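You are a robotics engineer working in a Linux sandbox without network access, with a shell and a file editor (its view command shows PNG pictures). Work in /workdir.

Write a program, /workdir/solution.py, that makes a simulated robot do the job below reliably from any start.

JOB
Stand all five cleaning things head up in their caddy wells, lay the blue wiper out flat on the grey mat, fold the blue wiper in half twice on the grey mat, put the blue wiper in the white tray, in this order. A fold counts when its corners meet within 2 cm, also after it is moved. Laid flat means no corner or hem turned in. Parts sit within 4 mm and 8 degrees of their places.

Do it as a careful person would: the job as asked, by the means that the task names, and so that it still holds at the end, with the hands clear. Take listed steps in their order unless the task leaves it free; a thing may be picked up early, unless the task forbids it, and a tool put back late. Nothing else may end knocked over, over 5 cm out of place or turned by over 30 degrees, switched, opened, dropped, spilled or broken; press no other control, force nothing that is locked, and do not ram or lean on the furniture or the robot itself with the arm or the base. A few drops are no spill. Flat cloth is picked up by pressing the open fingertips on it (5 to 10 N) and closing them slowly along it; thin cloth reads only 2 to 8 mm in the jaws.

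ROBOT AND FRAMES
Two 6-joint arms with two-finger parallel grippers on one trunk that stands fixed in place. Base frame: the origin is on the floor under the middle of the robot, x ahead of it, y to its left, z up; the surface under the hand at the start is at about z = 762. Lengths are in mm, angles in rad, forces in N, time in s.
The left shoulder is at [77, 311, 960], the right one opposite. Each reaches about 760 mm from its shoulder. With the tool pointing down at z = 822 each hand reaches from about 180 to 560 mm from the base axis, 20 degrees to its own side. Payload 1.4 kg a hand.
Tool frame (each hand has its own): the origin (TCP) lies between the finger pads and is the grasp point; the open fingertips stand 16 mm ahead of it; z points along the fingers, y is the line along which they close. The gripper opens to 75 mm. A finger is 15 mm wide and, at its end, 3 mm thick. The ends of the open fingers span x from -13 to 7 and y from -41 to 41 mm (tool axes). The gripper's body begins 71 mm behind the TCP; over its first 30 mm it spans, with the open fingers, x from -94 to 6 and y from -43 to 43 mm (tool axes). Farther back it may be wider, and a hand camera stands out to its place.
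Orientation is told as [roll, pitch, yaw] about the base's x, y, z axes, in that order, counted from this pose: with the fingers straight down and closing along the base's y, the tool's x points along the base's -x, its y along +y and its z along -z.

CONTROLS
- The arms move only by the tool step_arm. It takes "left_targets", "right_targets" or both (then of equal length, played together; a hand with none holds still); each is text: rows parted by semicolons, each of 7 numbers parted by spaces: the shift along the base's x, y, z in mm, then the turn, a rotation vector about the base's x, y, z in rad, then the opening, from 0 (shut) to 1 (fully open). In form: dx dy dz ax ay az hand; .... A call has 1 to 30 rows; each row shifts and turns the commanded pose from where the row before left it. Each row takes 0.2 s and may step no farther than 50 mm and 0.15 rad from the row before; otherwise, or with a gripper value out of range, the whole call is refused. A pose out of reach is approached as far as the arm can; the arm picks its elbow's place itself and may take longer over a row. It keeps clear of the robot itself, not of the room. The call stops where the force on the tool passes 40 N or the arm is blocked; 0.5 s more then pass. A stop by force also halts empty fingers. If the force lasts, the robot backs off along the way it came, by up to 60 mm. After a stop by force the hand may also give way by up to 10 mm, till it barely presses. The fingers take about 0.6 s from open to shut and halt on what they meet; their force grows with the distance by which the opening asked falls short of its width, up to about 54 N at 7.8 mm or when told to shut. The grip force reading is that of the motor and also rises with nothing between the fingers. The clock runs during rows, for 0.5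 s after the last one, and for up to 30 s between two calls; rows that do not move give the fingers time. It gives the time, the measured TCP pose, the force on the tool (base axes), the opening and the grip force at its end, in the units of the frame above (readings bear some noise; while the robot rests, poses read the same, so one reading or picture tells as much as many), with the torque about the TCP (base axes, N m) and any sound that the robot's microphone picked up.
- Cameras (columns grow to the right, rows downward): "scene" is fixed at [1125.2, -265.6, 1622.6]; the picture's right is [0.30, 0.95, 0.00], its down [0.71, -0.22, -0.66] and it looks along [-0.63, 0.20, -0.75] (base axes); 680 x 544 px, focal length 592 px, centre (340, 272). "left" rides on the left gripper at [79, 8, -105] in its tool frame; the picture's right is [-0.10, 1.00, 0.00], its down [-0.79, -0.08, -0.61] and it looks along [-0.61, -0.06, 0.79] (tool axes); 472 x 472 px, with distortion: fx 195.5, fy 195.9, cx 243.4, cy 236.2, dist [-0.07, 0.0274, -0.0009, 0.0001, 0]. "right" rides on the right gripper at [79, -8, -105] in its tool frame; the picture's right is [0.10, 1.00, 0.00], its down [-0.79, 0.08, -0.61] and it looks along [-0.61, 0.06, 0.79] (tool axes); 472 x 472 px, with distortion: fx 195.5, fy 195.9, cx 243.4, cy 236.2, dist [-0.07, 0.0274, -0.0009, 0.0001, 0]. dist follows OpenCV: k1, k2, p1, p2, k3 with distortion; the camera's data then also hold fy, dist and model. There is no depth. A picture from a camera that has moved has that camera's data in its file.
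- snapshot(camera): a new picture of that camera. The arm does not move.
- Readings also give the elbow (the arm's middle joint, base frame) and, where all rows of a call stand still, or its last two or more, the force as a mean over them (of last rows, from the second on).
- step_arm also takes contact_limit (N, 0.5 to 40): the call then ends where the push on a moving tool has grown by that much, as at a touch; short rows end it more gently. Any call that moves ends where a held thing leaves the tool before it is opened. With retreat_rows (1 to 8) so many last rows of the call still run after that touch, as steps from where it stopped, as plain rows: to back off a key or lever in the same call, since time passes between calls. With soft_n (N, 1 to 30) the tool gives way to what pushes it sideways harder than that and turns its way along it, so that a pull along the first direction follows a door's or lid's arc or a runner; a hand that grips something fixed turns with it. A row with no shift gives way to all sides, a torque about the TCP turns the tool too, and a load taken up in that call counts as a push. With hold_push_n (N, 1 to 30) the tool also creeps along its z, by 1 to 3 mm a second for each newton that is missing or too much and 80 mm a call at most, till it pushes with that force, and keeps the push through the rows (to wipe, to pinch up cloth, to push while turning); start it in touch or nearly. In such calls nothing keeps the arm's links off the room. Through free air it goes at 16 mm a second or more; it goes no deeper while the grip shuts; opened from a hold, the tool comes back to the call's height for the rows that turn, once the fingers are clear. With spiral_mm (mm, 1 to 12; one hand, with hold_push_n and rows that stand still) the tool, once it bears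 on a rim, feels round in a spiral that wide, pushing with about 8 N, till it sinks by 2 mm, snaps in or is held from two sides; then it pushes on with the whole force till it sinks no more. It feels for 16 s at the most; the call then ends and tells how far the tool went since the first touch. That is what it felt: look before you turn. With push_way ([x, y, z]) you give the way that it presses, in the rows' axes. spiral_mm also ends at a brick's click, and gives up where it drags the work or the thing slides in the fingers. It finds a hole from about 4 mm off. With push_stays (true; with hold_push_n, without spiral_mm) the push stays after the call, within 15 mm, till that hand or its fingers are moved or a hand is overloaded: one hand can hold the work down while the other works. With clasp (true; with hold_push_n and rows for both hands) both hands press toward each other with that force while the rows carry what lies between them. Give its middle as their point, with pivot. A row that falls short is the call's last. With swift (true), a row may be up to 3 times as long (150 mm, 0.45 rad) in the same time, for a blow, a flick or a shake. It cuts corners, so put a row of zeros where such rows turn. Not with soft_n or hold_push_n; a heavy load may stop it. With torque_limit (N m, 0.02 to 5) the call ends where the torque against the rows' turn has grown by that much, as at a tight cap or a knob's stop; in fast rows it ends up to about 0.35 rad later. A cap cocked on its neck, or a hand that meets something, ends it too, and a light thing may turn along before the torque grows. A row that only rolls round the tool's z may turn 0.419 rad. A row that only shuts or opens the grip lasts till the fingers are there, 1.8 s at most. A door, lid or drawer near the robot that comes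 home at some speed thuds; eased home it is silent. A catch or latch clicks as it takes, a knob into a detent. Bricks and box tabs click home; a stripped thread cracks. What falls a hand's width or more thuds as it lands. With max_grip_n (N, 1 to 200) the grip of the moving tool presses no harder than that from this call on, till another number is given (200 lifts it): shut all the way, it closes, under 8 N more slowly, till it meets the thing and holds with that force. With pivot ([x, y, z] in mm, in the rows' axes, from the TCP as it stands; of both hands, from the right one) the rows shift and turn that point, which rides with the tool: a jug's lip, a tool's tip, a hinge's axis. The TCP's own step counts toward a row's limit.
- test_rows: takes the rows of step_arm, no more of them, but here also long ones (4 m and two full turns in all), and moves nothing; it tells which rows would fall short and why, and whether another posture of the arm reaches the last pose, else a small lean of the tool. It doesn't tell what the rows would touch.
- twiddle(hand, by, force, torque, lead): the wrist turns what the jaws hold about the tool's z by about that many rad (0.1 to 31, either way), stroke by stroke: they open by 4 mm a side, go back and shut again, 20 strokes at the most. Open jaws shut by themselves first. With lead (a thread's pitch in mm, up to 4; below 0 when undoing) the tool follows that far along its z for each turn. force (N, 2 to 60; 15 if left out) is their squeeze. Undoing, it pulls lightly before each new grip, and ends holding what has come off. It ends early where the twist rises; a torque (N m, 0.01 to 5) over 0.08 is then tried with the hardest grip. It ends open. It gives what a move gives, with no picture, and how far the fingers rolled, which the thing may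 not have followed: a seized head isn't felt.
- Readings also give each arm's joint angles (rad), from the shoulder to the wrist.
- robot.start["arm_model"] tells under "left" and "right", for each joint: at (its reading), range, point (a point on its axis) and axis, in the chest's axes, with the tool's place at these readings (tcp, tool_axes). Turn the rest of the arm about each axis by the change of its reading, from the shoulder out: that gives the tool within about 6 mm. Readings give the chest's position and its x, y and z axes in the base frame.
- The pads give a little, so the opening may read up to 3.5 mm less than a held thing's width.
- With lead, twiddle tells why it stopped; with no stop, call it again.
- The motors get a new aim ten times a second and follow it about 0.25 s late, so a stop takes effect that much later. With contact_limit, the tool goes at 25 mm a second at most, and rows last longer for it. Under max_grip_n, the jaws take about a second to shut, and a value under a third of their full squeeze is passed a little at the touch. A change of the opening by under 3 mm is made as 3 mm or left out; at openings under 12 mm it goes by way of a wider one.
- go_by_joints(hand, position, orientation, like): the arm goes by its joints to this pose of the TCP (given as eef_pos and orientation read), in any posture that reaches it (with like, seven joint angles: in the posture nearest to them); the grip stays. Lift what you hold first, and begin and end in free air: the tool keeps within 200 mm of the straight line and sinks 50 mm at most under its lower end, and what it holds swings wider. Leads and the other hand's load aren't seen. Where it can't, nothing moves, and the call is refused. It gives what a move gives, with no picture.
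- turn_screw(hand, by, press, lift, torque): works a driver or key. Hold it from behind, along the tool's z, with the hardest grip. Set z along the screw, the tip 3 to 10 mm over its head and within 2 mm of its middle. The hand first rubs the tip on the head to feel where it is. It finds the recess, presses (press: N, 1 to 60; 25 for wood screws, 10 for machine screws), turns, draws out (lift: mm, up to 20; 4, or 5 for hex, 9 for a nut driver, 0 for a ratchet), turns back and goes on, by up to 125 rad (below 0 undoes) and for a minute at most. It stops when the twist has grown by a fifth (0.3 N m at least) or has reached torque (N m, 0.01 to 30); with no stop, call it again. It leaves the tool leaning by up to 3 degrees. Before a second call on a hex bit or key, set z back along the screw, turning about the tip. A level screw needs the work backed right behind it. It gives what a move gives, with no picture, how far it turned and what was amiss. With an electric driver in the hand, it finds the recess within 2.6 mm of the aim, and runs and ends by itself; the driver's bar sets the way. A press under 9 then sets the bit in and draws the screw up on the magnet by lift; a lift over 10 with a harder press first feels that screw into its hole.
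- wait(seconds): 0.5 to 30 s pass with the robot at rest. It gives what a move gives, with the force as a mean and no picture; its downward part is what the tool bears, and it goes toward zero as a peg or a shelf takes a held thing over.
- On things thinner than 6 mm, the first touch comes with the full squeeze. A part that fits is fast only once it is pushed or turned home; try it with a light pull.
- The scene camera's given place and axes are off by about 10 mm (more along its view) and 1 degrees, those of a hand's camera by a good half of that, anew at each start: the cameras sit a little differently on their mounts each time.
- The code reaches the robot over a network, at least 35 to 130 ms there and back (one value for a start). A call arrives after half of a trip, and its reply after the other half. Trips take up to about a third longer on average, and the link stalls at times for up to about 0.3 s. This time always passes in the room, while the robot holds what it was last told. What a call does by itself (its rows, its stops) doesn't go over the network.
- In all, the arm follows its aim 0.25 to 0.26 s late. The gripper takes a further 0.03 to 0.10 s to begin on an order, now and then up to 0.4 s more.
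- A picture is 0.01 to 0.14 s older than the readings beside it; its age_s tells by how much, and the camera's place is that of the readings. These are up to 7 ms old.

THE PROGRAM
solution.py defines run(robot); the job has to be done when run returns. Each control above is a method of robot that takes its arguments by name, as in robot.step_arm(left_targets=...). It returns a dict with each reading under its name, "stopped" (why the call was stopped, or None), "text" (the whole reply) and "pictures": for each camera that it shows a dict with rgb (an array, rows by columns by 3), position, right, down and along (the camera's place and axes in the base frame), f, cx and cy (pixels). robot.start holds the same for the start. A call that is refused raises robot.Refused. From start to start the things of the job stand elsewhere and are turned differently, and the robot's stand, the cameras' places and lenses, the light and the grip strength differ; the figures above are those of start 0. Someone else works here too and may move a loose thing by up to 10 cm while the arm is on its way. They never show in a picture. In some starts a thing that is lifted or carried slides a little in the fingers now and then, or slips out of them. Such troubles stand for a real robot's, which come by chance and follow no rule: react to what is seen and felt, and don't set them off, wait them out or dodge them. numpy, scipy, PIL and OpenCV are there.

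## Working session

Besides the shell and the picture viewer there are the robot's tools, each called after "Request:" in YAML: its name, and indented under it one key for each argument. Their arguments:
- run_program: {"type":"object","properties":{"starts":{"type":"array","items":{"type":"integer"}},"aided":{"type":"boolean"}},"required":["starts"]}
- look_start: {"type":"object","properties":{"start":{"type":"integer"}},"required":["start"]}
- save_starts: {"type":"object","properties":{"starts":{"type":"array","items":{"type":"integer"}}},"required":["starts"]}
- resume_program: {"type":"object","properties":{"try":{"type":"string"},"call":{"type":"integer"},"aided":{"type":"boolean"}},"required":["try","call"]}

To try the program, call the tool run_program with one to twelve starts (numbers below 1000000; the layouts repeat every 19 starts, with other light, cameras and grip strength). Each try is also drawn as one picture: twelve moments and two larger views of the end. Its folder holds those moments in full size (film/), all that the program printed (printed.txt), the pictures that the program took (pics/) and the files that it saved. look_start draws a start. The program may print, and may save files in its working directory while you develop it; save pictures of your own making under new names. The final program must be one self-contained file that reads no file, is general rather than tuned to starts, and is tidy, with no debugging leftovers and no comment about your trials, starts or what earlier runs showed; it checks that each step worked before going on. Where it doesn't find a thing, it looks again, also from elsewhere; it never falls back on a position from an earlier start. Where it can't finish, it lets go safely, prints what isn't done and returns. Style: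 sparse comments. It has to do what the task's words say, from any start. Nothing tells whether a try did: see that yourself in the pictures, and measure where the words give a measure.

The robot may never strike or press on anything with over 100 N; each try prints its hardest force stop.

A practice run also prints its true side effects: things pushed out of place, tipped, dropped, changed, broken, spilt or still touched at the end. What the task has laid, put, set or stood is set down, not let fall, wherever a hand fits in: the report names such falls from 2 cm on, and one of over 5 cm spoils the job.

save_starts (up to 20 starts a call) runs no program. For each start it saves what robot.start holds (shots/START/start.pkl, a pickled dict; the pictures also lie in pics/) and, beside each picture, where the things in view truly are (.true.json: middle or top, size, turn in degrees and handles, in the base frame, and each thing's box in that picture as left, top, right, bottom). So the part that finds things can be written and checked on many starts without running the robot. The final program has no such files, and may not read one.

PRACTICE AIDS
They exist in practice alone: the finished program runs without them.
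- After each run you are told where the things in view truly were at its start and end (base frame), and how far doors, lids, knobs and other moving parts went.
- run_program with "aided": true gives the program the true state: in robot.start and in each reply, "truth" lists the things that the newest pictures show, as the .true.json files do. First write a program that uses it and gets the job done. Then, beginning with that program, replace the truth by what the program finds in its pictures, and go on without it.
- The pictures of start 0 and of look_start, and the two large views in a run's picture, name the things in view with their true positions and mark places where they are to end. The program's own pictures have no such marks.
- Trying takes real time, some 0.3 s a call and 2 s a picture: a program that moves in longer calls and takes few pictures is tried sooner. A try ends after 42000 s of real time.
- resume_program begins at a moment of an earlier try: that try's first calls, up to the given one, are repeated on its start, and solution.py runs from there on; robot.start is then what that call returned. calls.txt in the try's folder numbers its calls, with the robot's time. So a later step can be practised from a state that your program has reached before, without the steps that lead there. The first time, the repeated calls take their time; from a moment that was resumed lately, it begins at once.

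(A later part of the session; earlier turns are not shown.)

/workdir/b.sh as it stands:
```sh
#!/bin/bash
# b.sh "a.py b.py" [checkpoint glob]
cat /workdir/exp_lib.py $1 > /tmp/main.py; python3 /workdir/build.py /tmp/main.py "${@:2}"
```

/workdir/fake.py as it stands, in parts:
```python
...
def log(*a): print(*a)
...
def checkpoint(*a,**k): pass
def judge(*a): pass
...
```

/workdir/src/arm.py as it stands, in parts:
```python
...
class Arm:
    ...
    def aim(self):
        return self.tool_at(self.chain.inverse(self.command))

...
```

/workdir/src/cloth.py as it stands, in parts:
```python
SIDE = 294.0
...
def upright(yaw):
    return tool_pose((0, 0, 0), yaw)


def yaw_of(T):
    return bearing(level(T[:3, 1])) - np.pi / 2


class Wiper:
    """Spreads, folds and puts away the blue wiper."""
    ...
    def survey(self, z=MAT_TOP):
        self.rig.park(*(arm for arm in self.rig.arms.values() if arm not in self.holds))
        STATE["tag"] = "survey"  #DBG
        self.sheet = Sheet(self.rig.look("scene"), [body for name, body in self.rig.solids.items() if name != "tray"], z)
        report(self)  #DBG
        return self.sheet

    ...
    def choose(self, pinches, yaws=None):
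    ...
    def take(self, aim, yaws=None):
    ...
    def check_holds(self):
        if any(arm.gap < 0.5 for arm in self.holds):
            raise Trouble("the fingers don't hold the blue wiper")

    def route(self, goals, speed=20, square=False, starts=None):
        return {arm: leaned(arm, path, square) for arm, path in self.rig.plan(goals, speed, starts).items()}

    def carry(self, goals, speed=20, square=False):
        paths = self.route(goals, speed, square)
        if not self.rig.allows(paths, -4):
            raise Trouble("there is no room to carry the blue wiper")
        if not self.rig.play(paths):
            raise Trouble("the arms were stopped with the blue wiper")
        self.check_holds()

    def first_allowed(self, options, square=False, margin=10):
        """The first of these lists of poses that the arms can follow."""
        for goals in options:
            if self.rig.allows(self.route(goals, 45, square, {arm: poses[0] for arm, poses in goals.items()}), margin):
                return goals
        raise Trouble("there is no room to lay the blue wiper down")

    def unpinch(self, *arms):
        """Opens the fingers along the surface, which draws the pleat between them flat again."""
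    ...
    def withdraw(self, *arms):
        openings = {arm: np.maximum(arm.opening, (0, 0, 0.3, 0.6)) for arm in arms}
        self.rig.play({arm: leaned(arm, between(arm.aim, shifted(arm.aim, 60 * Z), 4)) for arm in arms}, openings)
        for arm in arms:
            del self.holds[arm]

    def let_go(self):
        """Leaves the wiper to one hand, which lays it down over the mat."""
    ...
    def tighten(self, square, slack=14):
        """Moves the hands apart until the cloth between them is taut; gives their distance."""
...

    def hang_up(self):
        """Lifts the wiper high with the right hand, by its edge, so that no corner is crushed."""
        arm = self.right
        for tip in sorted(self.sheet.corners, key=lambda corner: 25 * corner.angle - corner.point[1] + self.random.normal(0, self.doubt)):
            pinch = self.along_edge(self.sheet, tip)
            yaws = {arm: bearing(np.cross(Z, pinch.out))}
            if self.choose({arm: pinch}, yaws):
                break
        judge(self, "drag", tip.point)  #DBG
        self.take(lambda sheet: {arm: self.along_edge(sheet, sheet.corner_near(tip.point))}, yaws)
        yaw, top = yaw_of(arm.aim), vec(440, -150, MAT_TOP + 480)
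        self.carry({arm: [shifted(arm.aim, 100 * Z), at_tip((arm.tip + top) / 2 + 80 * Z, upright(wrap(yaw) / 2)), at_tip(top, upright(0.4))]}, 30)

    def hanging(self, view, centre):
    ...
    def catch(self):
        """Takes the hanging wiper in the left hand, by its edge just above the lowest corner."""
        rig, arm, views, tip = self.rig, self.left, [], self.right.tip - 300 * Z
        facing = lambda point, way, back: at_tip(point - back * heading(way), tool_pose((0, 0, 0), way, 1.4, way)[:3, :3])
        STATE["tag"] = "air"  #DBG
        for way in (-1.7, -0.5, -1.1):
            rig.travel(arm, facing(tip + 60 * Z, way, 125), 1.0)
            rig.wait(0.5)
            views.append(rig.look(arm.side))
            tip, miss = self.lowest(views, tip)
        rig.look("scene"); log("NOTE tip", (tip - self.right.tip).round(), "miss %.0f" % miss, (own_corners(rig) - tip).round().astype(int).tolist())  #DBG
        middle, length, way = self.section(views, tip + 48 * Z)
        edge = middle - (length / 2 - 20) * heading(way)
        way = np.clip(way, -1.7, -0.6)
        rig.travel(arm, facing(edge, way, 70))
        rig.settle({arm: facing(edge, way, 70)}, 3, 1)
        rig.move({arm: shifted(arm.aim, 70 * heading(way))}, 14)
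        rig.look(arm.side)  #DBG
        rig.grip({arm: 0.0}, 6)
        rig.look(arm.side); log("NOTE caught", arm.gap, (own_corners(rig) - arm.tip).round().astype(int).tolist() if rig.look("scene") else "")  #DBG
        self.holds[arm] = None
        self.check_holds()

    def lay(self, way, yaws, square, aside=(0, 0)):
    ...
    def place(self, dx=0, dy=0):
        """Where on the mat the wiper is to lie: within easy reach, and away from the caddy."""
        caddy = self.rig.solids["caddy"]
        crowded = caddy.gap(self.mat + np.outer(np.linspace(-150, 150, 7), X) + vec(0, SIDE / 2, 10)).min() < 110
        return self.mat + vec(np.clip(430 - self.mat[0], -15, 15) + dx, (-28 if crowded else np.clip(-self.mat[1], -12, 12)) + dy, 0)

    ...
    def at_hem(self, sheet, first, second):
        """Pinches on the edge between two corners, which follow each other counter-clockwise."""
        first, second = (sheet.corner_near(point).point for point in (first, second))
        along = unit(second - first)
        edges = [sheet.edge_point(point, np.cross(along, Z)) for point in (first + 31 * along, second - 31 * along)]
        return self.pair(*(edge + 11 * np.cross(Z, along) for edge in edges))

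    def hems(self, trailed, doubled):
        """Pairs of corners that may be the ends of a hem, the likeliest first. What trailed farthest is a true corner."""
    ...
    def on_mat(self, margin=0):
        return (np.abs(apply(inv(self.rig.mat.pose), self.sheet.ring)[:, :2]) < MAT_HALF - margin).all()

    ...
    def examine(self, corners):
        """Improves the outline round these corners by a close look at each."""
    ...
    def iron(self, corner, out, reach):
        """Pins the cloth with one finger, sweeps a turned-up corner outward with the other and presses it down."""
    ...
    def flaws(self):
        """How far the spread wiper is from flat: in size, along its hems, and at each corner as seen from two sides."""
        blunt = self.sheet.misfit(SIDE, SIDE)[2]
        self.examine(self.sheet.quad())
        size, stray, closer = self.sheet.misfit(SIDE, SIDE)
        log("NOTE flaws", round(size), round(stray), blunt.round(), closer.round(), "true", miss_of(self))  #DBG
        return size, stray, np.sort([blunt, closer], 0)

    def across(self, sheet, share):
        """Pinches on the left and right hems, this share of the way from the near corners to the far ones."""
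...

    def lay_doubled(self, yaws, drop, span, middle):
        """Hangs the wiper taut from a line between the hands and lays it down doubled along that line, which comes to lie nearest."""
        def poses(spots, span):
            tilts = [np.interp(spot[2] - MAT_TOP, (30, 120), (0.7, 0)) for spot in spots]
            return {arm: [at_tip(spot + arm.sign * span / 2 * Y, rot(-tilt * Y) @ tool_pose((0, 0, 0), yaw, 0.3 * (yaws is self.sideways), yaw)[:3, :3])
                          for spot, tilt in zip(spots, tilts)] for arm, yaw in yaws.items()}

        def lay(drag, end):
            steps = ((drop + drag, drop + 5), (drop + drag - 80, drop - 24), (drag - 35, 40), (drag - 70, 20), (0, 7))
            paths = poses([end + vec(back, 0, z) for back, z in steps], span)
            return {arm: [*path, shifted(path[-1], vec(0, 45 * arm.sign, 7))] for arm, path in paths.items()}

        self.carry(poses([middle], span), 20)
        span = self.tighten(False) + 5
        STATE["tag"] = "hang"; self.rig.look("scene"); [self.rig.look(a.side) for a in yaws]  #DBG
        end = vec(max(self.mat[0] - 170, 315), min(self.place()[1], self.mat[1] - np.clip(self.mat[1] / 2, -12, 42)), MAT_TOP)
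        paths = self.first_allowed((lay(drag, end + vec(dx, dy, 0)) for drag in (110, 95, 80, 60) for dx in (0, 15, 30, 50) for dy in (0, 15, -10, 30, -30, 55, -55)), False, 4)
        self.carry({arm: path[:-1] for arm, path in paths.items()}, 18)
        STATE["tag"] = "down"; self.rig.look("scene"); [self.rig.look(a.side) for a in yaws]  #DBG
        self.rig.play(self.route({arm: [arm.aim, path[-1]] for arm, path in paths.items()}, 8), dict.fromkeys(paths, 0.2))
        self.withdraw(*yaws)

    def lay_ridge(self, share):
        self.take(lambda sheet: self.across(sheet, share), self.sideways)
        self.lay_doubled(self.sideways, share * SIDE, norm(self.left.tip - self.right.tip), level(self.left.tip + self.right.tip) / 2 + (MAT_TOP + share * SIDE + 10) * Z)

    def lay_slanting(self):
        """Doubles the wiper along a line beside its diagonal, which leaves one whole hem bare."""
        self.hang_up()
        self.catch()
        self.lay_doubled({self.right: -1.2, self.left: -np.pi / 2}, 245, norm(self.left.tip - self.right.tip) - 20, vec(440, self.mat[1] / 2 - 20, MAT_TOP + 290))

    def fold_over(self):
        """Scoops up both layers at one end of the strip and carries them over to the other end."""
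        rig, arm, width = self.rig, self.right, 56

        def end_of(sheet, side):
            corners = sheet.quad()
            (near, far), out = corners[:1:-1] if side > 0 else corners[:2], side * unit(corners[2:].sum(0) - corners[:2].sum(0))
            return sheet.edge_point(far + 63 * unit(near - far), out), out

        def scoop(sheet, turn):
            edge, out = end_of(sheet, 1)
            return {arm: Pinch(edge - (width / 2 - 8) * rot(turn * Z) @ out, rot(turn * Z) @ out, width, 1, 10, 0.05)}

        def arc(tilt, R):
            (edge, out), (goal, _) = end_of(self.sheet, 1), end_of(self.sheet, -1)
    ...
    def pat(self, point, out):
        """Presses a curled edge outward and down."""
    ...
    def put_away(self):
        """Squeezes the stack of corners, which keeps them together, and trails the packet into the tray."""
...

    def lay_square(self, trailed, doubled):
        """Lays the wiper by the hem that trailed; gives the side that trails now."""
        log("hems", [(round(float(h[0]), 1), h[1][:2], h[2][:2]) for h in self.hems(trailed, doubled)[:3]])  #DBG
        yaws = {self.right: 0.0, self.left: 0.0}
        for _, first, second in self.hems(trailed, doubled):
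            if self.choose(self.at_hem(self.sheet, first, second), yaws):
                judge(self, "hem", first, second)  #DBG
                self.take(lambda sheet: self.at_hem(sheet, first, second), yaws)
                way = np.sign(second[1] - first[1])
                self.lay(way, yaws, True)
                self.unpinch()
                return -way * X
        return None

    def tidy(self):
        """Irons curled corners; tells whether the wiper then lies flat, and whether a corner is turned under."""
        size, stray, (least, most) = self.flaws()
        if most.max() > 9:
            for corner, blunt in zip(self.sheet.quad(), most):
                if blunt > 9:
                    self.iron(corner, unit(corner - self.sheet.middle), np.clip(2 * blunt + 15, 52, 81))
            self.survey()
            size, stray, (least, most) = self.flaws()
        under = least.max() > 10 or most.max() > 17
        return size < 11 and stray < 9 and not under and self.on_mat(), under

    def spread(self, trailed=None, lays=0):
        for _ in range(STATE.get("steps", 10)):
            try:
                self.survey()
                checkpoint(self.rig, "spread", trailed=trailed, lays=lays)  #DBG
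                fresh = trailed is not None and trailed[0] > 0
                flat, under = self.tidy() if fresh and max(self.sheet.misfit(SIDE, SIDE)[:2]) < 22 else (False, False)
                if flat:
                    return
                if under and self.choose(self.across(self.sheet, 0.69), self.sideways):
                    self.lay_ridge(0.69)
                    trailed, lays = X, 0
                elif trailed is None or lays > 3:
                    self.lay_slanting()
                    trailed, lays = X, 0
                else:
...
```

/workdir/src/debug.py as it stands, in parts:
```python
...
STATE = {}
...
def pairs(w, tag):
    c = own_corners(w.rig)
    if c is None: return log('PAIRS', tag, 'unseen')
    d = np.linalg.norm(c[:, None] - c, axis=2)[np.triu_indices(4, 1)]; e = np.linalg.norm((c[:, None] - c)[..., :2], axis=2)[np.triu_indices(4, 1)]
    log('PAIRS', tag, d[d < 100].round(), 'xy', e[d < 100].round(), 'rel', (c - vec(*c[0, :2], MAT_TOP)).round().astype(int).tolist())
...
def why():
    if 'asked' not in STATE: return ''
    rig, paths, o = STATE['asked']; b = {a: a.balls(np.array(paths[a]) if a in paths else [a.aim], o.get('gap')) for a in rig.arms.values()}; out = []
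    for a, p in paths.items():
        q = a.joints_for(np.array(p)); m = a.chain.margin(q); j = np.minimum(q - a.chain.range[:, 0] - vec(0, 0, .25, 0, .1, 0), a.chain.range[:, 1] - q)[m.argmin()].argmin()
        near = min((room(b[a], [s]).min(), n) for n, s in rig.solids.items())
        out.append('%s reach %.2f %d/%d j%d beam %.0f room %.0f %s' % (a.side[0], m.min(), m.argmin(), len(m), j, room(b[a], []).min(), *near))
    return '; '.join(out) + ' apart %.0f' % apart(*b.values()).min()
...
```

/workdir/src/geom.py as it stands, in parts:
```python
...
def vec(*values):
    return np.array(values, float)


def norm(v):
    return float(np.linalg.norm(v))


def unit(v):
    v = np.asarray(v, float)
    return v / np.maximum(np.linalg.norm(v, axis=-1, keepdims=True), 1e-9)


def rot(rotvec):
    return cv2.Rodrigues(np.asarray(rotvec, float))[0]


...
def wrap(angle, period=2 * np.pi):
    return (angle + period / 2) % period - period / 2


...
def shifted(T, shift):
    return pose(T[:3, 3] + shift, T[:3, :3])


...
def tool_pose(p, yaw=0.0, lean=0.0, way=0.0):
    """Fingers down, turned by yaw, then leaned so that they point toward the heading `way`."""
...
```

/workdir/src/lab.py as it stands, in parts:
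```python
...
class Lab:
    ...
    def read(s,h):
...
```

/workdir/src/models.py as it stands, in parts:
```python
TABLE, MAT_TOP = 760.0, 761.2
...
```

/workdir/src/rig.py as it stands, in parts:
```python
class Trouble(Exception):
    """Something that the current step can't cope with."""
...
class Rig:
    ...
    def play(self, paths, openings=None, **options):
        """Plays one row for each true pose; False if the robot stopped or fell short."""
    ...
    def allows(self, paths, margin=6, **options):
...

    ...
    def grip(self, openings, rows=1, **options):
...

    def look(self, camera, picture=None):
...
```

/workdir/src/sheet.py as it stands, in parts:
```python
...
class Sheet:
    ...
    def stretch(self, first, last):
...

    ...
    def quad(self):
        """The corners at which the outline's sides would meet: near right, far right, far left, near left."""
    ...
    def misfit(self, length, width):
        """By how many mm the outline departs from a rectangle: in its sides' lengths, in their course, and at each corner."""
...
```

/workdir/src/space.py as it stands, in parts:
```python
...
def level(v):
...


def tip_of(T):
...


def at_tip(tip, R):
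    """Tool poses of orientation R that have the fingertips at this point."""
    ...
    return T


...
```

View /workdir/v/a.png

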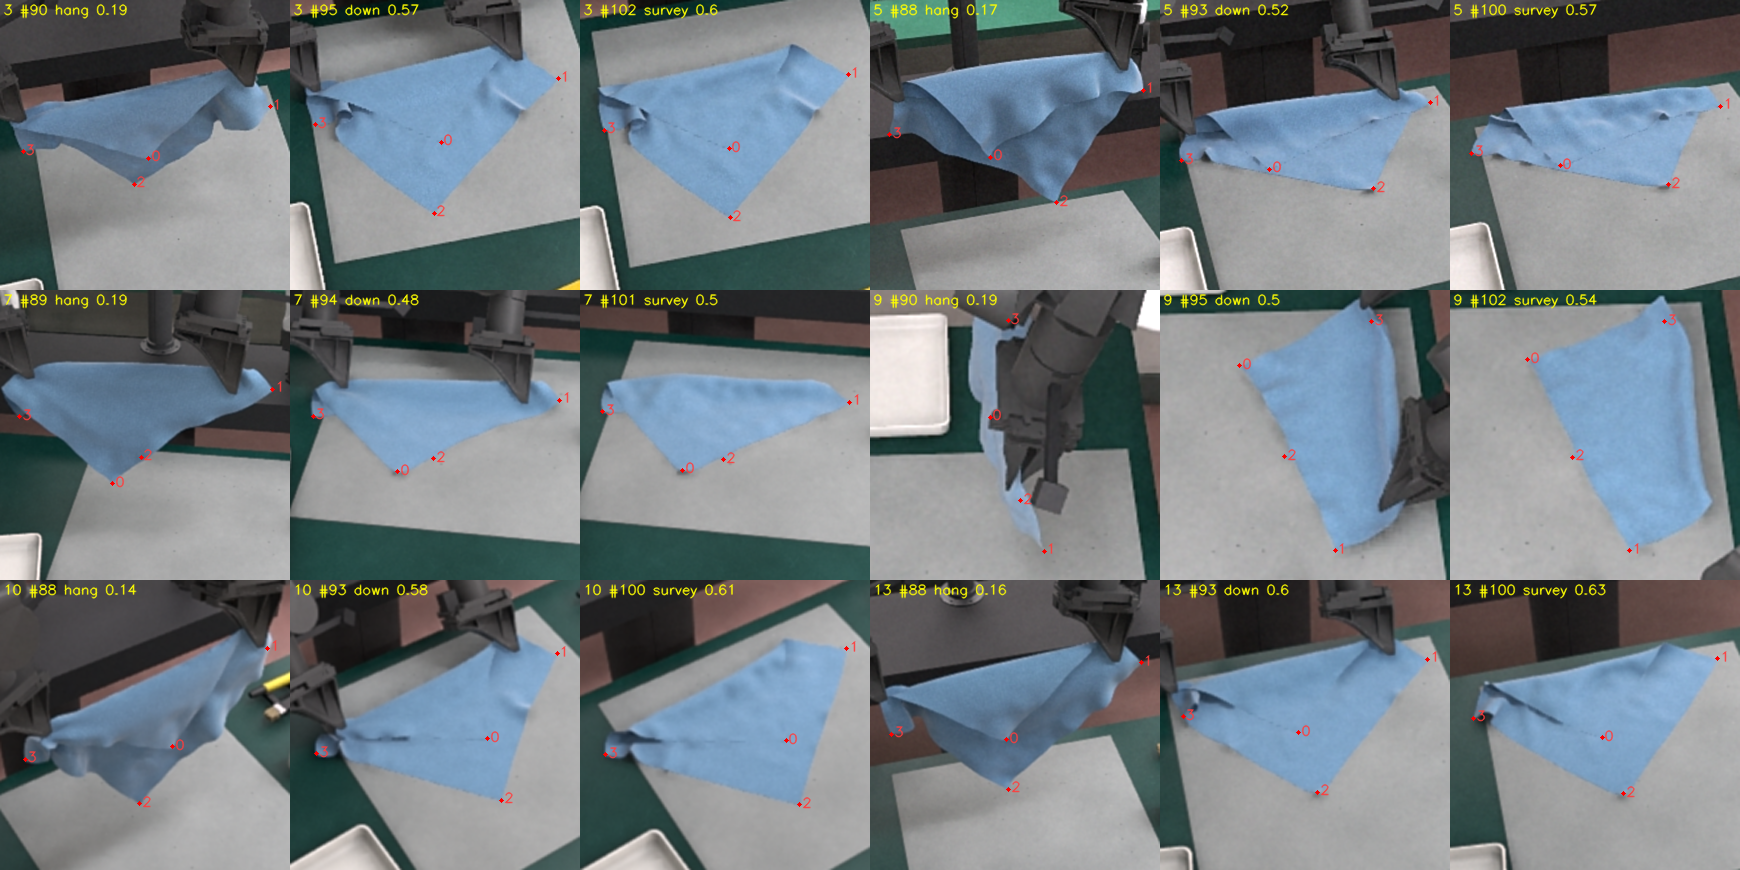

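```bash
cd /workdir; cp src/cloth.py old/cloth_s13a.py; python3 - <<'EOF'
import re
s=open('src/cloth.py').read()
def sub(a,b,cnt=1):
    global s
    assert s.count(a)>=1,a
    s=s.replace(a,b,cnt)
def method(name,new):
    global s
    m=re.search(r'    def %s\(.*?(?=\n    def |\n    @staticmethod|\Z)'%name,s,re.S); assert m,name
    s=s[:m.start()]+new.rstrip('\n')+'\n'+s[m.end():]
method('carry','''    def carry(self, goals, speed=20, square=False):
        paths = self.route(goals, speed, square)
        if not self.rig.allows(paths, -4):
            raise Trouble("there is no room to carry the blue wiper")
        for _ in range(3):
            finished = self.rig.play(paths)
            self.check_holds()
            if finished:
                return
            if max(norm(arm.force) for arm in paths) > 25:
                break
            done = sum(np.linalg.norm(tip_of(path) - arm.tip, axis=1) for arm, path in paths.items()).argmin()
            paths = {arm: path[done:] for arm, path in paths.items()}
        raise Trouble("the arms were stopped with the blue wiper")
''')
sub('''        self.holds[arm] = None
        self.check_holds()
''','''        if arm.gap > 0.5:
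            self.holds[arm] = None
        return arm in self.holds
''')
sub('''def hang_up(self):
        """Lifts the wiper high with the right hand, by its edge, so that no corner is crushed."""''','''def hang_up(self, top):
        """Lifts the wiper high with the right hand, by its edge, so that no corner is crushed."""''')
sub('''        yaw, top = yaw_of(arm.aim), vec(440, -150, MAT_TOP + 480)
        self.carry({arm: [shifted(arm.aim, 100 * Z), at_tip((arm.tip + top) / 2 + 80 * Z, upright(wrap(yaw) / 2)), at_tip(top, upright(0.4))]}, 30)
''','''        halfway = at_tip((arm.tip + top) / 2 + 80 * Z, upright(wrap(yaw_of(arm.aim)) / 2))
        self.carry({arm: [shifted(arm.aim, 100 * Z), halfway, at_tip(top, upright(0.4))]}, 30)
''')
method('lay_doubled','''    def abreast(self, yaws, spots, span):
        """Poses with the hands to the left and right of these spots, leaning ahead as they near the mat."""
        tilts = [np.interp(spot[2] - MAT_TOP, (30, 120), (0.7, 0)) for spot in spots]
        return {arm: [at_tip(spot + arm.sign * span / 2 * Y, rot(-tilt * Y) @ tool_pose((0, 0, 0), yaw, 0.3 * (yaws is self.sideways), yaw)[:3, :3])
                      for spot, tilt in zip(spots, tilts)] for arm, yaw in yaws.items()}

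    def lay_doubled(self, yaws, drop, span, ease=0):
        """Lays the hanging wiper down doubled along the line between the hands; with ease, the right one stops short."""
        def lay(drag, end):
            steps = ((drop + drag, drop + 7), (drop + drag - 80, drop - 21), (drag - 35, 40), (drag - 70, 20), (0, 7))
            paths = self.abreast(yaws, [end + vec(back, 0, z) for back, z in steps], span)
            eases = ease * np.array([(0, 0, 0), (0, 0, 0), (0, 8, 35), (0, 20, 40), (0, 50, 20)])
            paths[self.right] = [shifted(T, shift) for T, shift in zip(paths[self.right], eases)]
            return {arm: [*path, shifted(path[-1], vec(0, 45 * arm.sign, 7))] for arm, path in paths.items()}

        STATE["tag"] = "hang"; self.rig.look("scene"); [self.rig.look(a.side) for a in yaws]  #DBG
        end = vec(max(self.mat[0] - 170, 315), min(self.place()[1], self.mat[1] - np.clip(self.mat[1] / 2, -12, 42)), MAT_TOP)
        paths = self.first_allowed((lay(drag, end + vec(dx, dy, 0)) for drag in (110, 95, 80, 60) for dx in (0, 15, 30, 50) for dy in (0, 15, -10, 30, -30, 55, -55)), False, 4)
        self.carry({arm: path[:-1] for arm, path in paths.items()}, 18)
        STATE["tag"] = "down"; self.rig.look("scene"); [self.rig.look(a.side) for a in yaws]  #DBG
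        if ease:
            self.rig.grip({self.right: 0.5}, 3)
        self.rig.play(self.route({arm: [arm.aim, path[-1]] for arm, path in paths.items()}, 8), {arm: max(0.2, arm.opening) for arm in paths})
        self.withdraw(*yaws)
''')
method('lay_ridge','''    def lay_ridge(self, share):
        self.take(lambda sheet: self.across(sheet, share), self.sideways)
        middle = level(self.left.tip + self.right.tip) / 2 + (MAT_TOP + share * SIDE + 10) * Z
        self.carry(self.abreast(self.sideways, [middle], norm(self.left.tip - self.right.tip)))
        self.lay_doubled(self.sideways, share * SIDE - 21, self.tighten(False) + 5)
''')
method('lay_slanting','''    def lay_slanting(self):
        """Doubles the wiper along a line beside its diagonal, which leaves one whole hem bare; gives where that hem ends."""
        rig, left, right = self.rig, self.left, self.right
        top, yaws, spins = vec(440, -150, MAT_TOP + 480), {right: -1.2, left: -np.pi / 2}, (0.4, -0.9, 1.3, -0.2)
        self.hang_up(top)
        for spin in spins:
            self.carry({right: at_tip(top, upright(spin))}, 30)
            if self.catch():
                caught = {arm: arm.aim for arm in yaws}
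                self.carry(self.abreast(yaws, [vec(440, self.mat[1] / 2 - 20, MAT_TOP + 290)], norm(left.tip - right.tip) - 20))
                span = self.tighten(False)
                if span > 283 or spin != spins[0]:
                    self.lay_doubled(yaws, 243, span + 5, 1)
                    return left.tip + 30 * X
                self.carry(caught, 25)
                del self.holds[left]
            rig.grip({left: 1.0}, 2)
            rig.play(self.route({left: shifted(left.aim, -110 * left.aim[:3, 2])}))
        raise Trouble("the left hand doesn't catch the blue wiper")
''')
method('hems','''    def hems(self, trailed=None, end=None):
        """Pairs of corners that may be the ends of a clean hem, the likeliest first. What trailed farthest is a true corner."""
        sheet, found = self.sheet, []
        for a, b in itertools.permutations(sheet.corners, 2):
            points, edge = np.array([a.point, b.point]), sheet.stretch(a.index, b.index)
            along = b.point - a.point
            bulge = np.cross(edge - a.point, unit(along))[:, 2]
            if 230 < norm(along) < SIDE + 30 and len(edge) * sheet.CELL < 1.4 * norm(along) and abs(unit(along)[1]) > 0.4:
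                cost = (abs(norm(along) - SIDE) / 50 + bulge.max() / 15 - bulge.min() / 40 + 0.1 * (along[1] < 0)
                        + sum(max(0, abs(corner.angle - 1.55) - 0.15) for corner in (a, b)) * 2)
                if trailed is not None:
                    lags = (sheet.ring @ trailed).max() - points @ trailed
                    cost += lags.min() / 40 + lags.max() / 400
                if end is not None:
                    cost += max(0, np.linalg.norm(level(points - end), axis=1).min() - 100) / 60
                found.append((cost, a.point, b.point))
        return sorted(found, key=lambda hem: hem[0])
''')
method('lay_square','''    def lay_square(self, limit, **hints):
        """Lays the wiper out by its best hem, if there is one that the hands can get at."""
        log("NOTE hems", [round(float(h[0]), 1) for h in self.hems(**hints)[:3]])  #DBG
        yaws = {self.right: 0.0, self.left: 0.0}
        for cost, first, second in self.hems(**hints):
            if cost < limit and self.choose(self.at_hem(self.sheet, first, second), yaws):
                judge(self, "hem", first, second)  #DBG
                self.take(lambda sheet: self.at_hem(sheet, first, second), yaws)
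                self.lay(np.sign(second[1] - first[1]), yaws, True)
                self.unpinch()
                return True
        return False
''')
method('tidy','''    def tidy(self):
        """Irons curled corners; tells whether the wiper then lies flat, and whether a corner stays turned in."""
        for last in (False, True):
            size, stray, (least, most) = self.flaws()
            if last or most.max() < 8:
                break
            for corner, blunt in zip(self.sheet.quad(), most):
                if blunt >= 8:
                    self.iron(corner, unit(corner - self.sheet.middle), np.clip(2 * blunt + 15, 52, 81))
            self.survey()
        turned = least.max() > 8 or most.max() > 15
        return size < 13 and stray < 9 and not turned and self.on_mat(), turned

    def turn_over(self):
        """Brings the underside up, so that what was tucked under can be ironed."""
        self.lay_ridge(0.69)
        self.survey()
        corners = self.sheet.quad()
        self.examine(corners[1:3])
        for k, blunt in zip((1, 2), self.sheet.misfit(SIDE, 0.69 * SIDE)[2][1:3]):
            log("NOTE turned", k, round(blunt))  #DBG
            if blunt > 9:
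                out = unit(unit(corners[k] - corners[k - 1]) + unit(corners[k] - corners[k + 1]))
                self.iron(corners[k], out, np.clip(2 * blunt + 15, 52, 81))
        self.survey()
        return self.lay_square(3, trailed=X)
''')
method('spread','''    def spread(self):
        lays = 0
        for _ in range(STATE.get("steps", 10)):
            try:
                self.survey()
                checkpoint(self.rig, "spread")  #DBG
                flat, turned = self.tidy() if max(self.sheet.misfit(SIDE, SIDE)[:2]) < 24 else (False, False)
                if flat:
                    return
                lays += 1
                if lays < 5 and turned and self.choose(self.across(self.sheet, 0.69), self.sideways):
                    self.turn_over()
                elif lays >= 4 or self.sheet.area < 0.45 * SIDE ** 2 or not self.lay_square(1.2):
                    lays, end = 0, self.lay_slanting()
                    self.survey()
                    self.lay_square(3, trailed=X, end=end)
            except Trouble as trouble:
                log("TROUBLE", trouble, why())  #DBG
                self.let_go()
            self.doubt = 60
        self.survey()
        raise Trouble("the blue wiper could not be laid flat")
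''')
open('src/cloth.py','w').write(s)
EOF
cat > exp_c.py <<'EOF'
def measure(w, tag, a, b, z):
    w.survey(MAT_TOP + z); pairs(w, tag); q = w.sheet.quad()
    log('NOTE sides', np.linalg.norm(q - np.roll(q, -1, 0), axis=1).round(), np.hstack(w.sheet.misfit(a, b)).round())
def main(rig):
    STATE['steps'] = 5
    w = Wiper(rig); w.spread(); checkpoint(rig, 'flat')
    w.lay_ridge(0.5); measure(w, 'half', SIDE, SIDE / 2, 2); w.examine(w.sheet.quad()[1:3]); checkpoint(rig, 'half')
    w.fold_over(); measure(w, 'quarter', SIDE / 2, SIDE / 2, 4)
    q = w.sheet.quad(); w.examine(q[1:2]); w.pat(q[1] + vec(-22, 20, 0), -Y); measure(w, 'patted', SIDE / 2, SIDE / 2, 4); checkpoint(rig, 'quarter')
    w.put_away(); w.survey(MAT_TOP + 6); pairs(w, 'tray')
EOF
cat /tmp/t.py; cat fake.py | head -60
```

```text
exec(open('fake.py').read())
STATE['tag']=''
own_corners=lambda rig: np.zeros((4,3))
for n in range(19):
    rig=layout_rig(n,False); w=Wiper(rig); rig.park(); rig.robot.taut=335
    v=View(rig.robot.start['pictures']['scene']); w.sheet=Sheet(v)
    w.lowest=lambda views,g: (rig.right.tip-300*Z,0); w.section=lambda v,p:(p,75,-1.5)
    import builtins; log=lambda *a:None
    try: w.lay_slanting(); print(n,'ok',rig.robot.t,end='; ')
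    except Trouble as t: print(n,t,why())
exec(open('dev.py').read())
class Fake:
    """kinematic stand-in"""
    class Refused(Exception): pass
    def __init__(s,start):
        s.start=start; s.n=0; s.truth=None; s.t=0; s.state={k:v for k,v in start.items() if k.startswith(('left','right'))}
        s.T={a:pose(start[a+'_eef_pos'],Rotation.from_euler('xyz',start[a+'_orientation']).as_matrix()@TOOL_DOWN) for a in SIDES}; s.gap={a:75 for a in SIDES}; s.taut=None
    def reply(s):
        s.n+=1; r=dict(s.state,stopped=None,t=s.t)
        T=dict(s.T)
        if max(s.gap.values())<3 and s.taut:
            d=T['left'][:3,3]-T['right'][:3,3]; e=max(0,norm(d)-s.taut)*unit(d)/2; T={'left':shifted(T['left'],-e),'right':shifted(T['right'],e)}
        for a in SIDES:
            r[a+'_eef_pos']=T[a][:3,3]; r[a+'_orientation']=Rotation.from_matrix(T[a][:3,:3]@TOOL_DOWN).as_euler('xyz'); r[a+'_finger_gap']=s.gap[a]
        return r
    def step_arm(s,**k):
        for a in SIDES:
            if a+'_targets' in k:
                rows=[np.array(r.split(),float) for r in k[a+'_targets'].split(';')]
                for r in rows:
                    assert norm(r[:3])<=50 and norm(r[3:6])<=0.15 and 0<=r[6]<=1
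                    s.T[a]=nudged(s.T[a],r[:6]); s.gap[a]=max(2,75*r[6])
        s.t+=0.2*len(rows)+0.5; return s.reply()
    def wait(s,seconds): return s.reply()
    def snapshot(s,camera):
        p=s.start['pictures'][camera]; return dict(pictures={camera:{**p,'rgb':np.zeros((8,8,3),np.uint8)}})
def log(*a): print(*a)
def record(*a): pass
def checkpoint(*a,**k): pass
def judge(*a): pass
def report(*a): pass
def fake_rig(cp):
    D=pickle.load(open(cp,'rb')); f=Fake(D['start']); rig=Rig(f); rig.mat,rig.scene_pose,rig.gains=Body(MAT,D['mat']),D['scene'],D['gains']
    rig.solids={n:Body({**SHAPES,'caddy':CADDY,'tray':TRAY}[n],T) for n,T in D['solids'].items()}
    for s,a in rig.arms.items(): a.__dict__.update(D['arms'][s]); f.T[s]=a.command
    rig.note(f.reply()); return rig,D
def logged_sheet(run,n):
    return Sheet(view_of(next(e for e in load_run(run)['log'] if e['n']==n)))
Sheet.refine=lambda *a:None
Rig.learn=lambda *a:None
def poly(pts):
    S=Sheet.__new__(Sheet); S.z=MAT_TOP
    m=np.zeros(S.GRID.shape[:2],np.uint8); cv2.fillPoly(m,[np.int32((np.array(pts)[:,:2]-S.GRID[0,0,:2])[:,::-1]/S.CELL)],1); S.blue=np.float32(m); S.trace(); return S
def rect(c,a,b): return poly([c+vec(i*a/2,j*b/2,0) for i,j in ((1,1),(1,-1),(-1,-1),(-1,1))])
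def layout_rig(n,stowed=True):
    start=pickle.load(open(f'shots/{n}/start.pkl','rb')); T={}
    for f in glob.glob(f'shots/{n}/pics/*.true.json'): T.update(tdict(json.load(open(f))['things']))
    f=Fake(start); rig=Rig(f); rig.note(f.reply()); rig.T=T
    rig.mat=Body(MAT,pose(vec(*T['grey mat']['top'][:2],MAT_TOP))); t=T['wiper tray']
    rig.solids['tray']=Body(TRAY,pose(vec(*t['top'][:2],TABLE),rot(np.radians(t['yaw'])*Z)))
    C=rig.solids['caddy']=Body(CADDY,truth_pose(T['cleaning caddy']))
    for k,sh in SHAPES.items(): rig.solids[k]=Body(sh,C.pose@pose((WELLS[k][0],0,4)) if stowed else truth_pose(T[k]))
    return rig
```

```bash
cd /workdir; python3 /tmp/t.py 2>&1 | tail -5; ./b.sh exp_c.py; python3 -c "import ast;ast.parse(open('solution.py').read())"
```

```text
0 ok 62.600000000000016; 1 ok 64.70000000000003; 2 ok 60.10000000000002; 3 ok 63.90000000000002; 4 ok 62.50000000000002; 5 ok 63.10000000000002; 6 ok 61.00000000000002; 7 ok 63.50000000000002; 8 ok 64.10000000000002; 9 ok 63.700000000000024; 10 ok 62.30000000000002; 11 ok 62.300000000000026; 12 ok 64.60000000000002; 13 ok 62.90000000000002; 14 ok 62.70000000000002; 15 ok 63.90000000000002; 16 ok 61.40000000000002; 17 ok 61.90000000000002; 18 ok 61.30000000000003; 
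```

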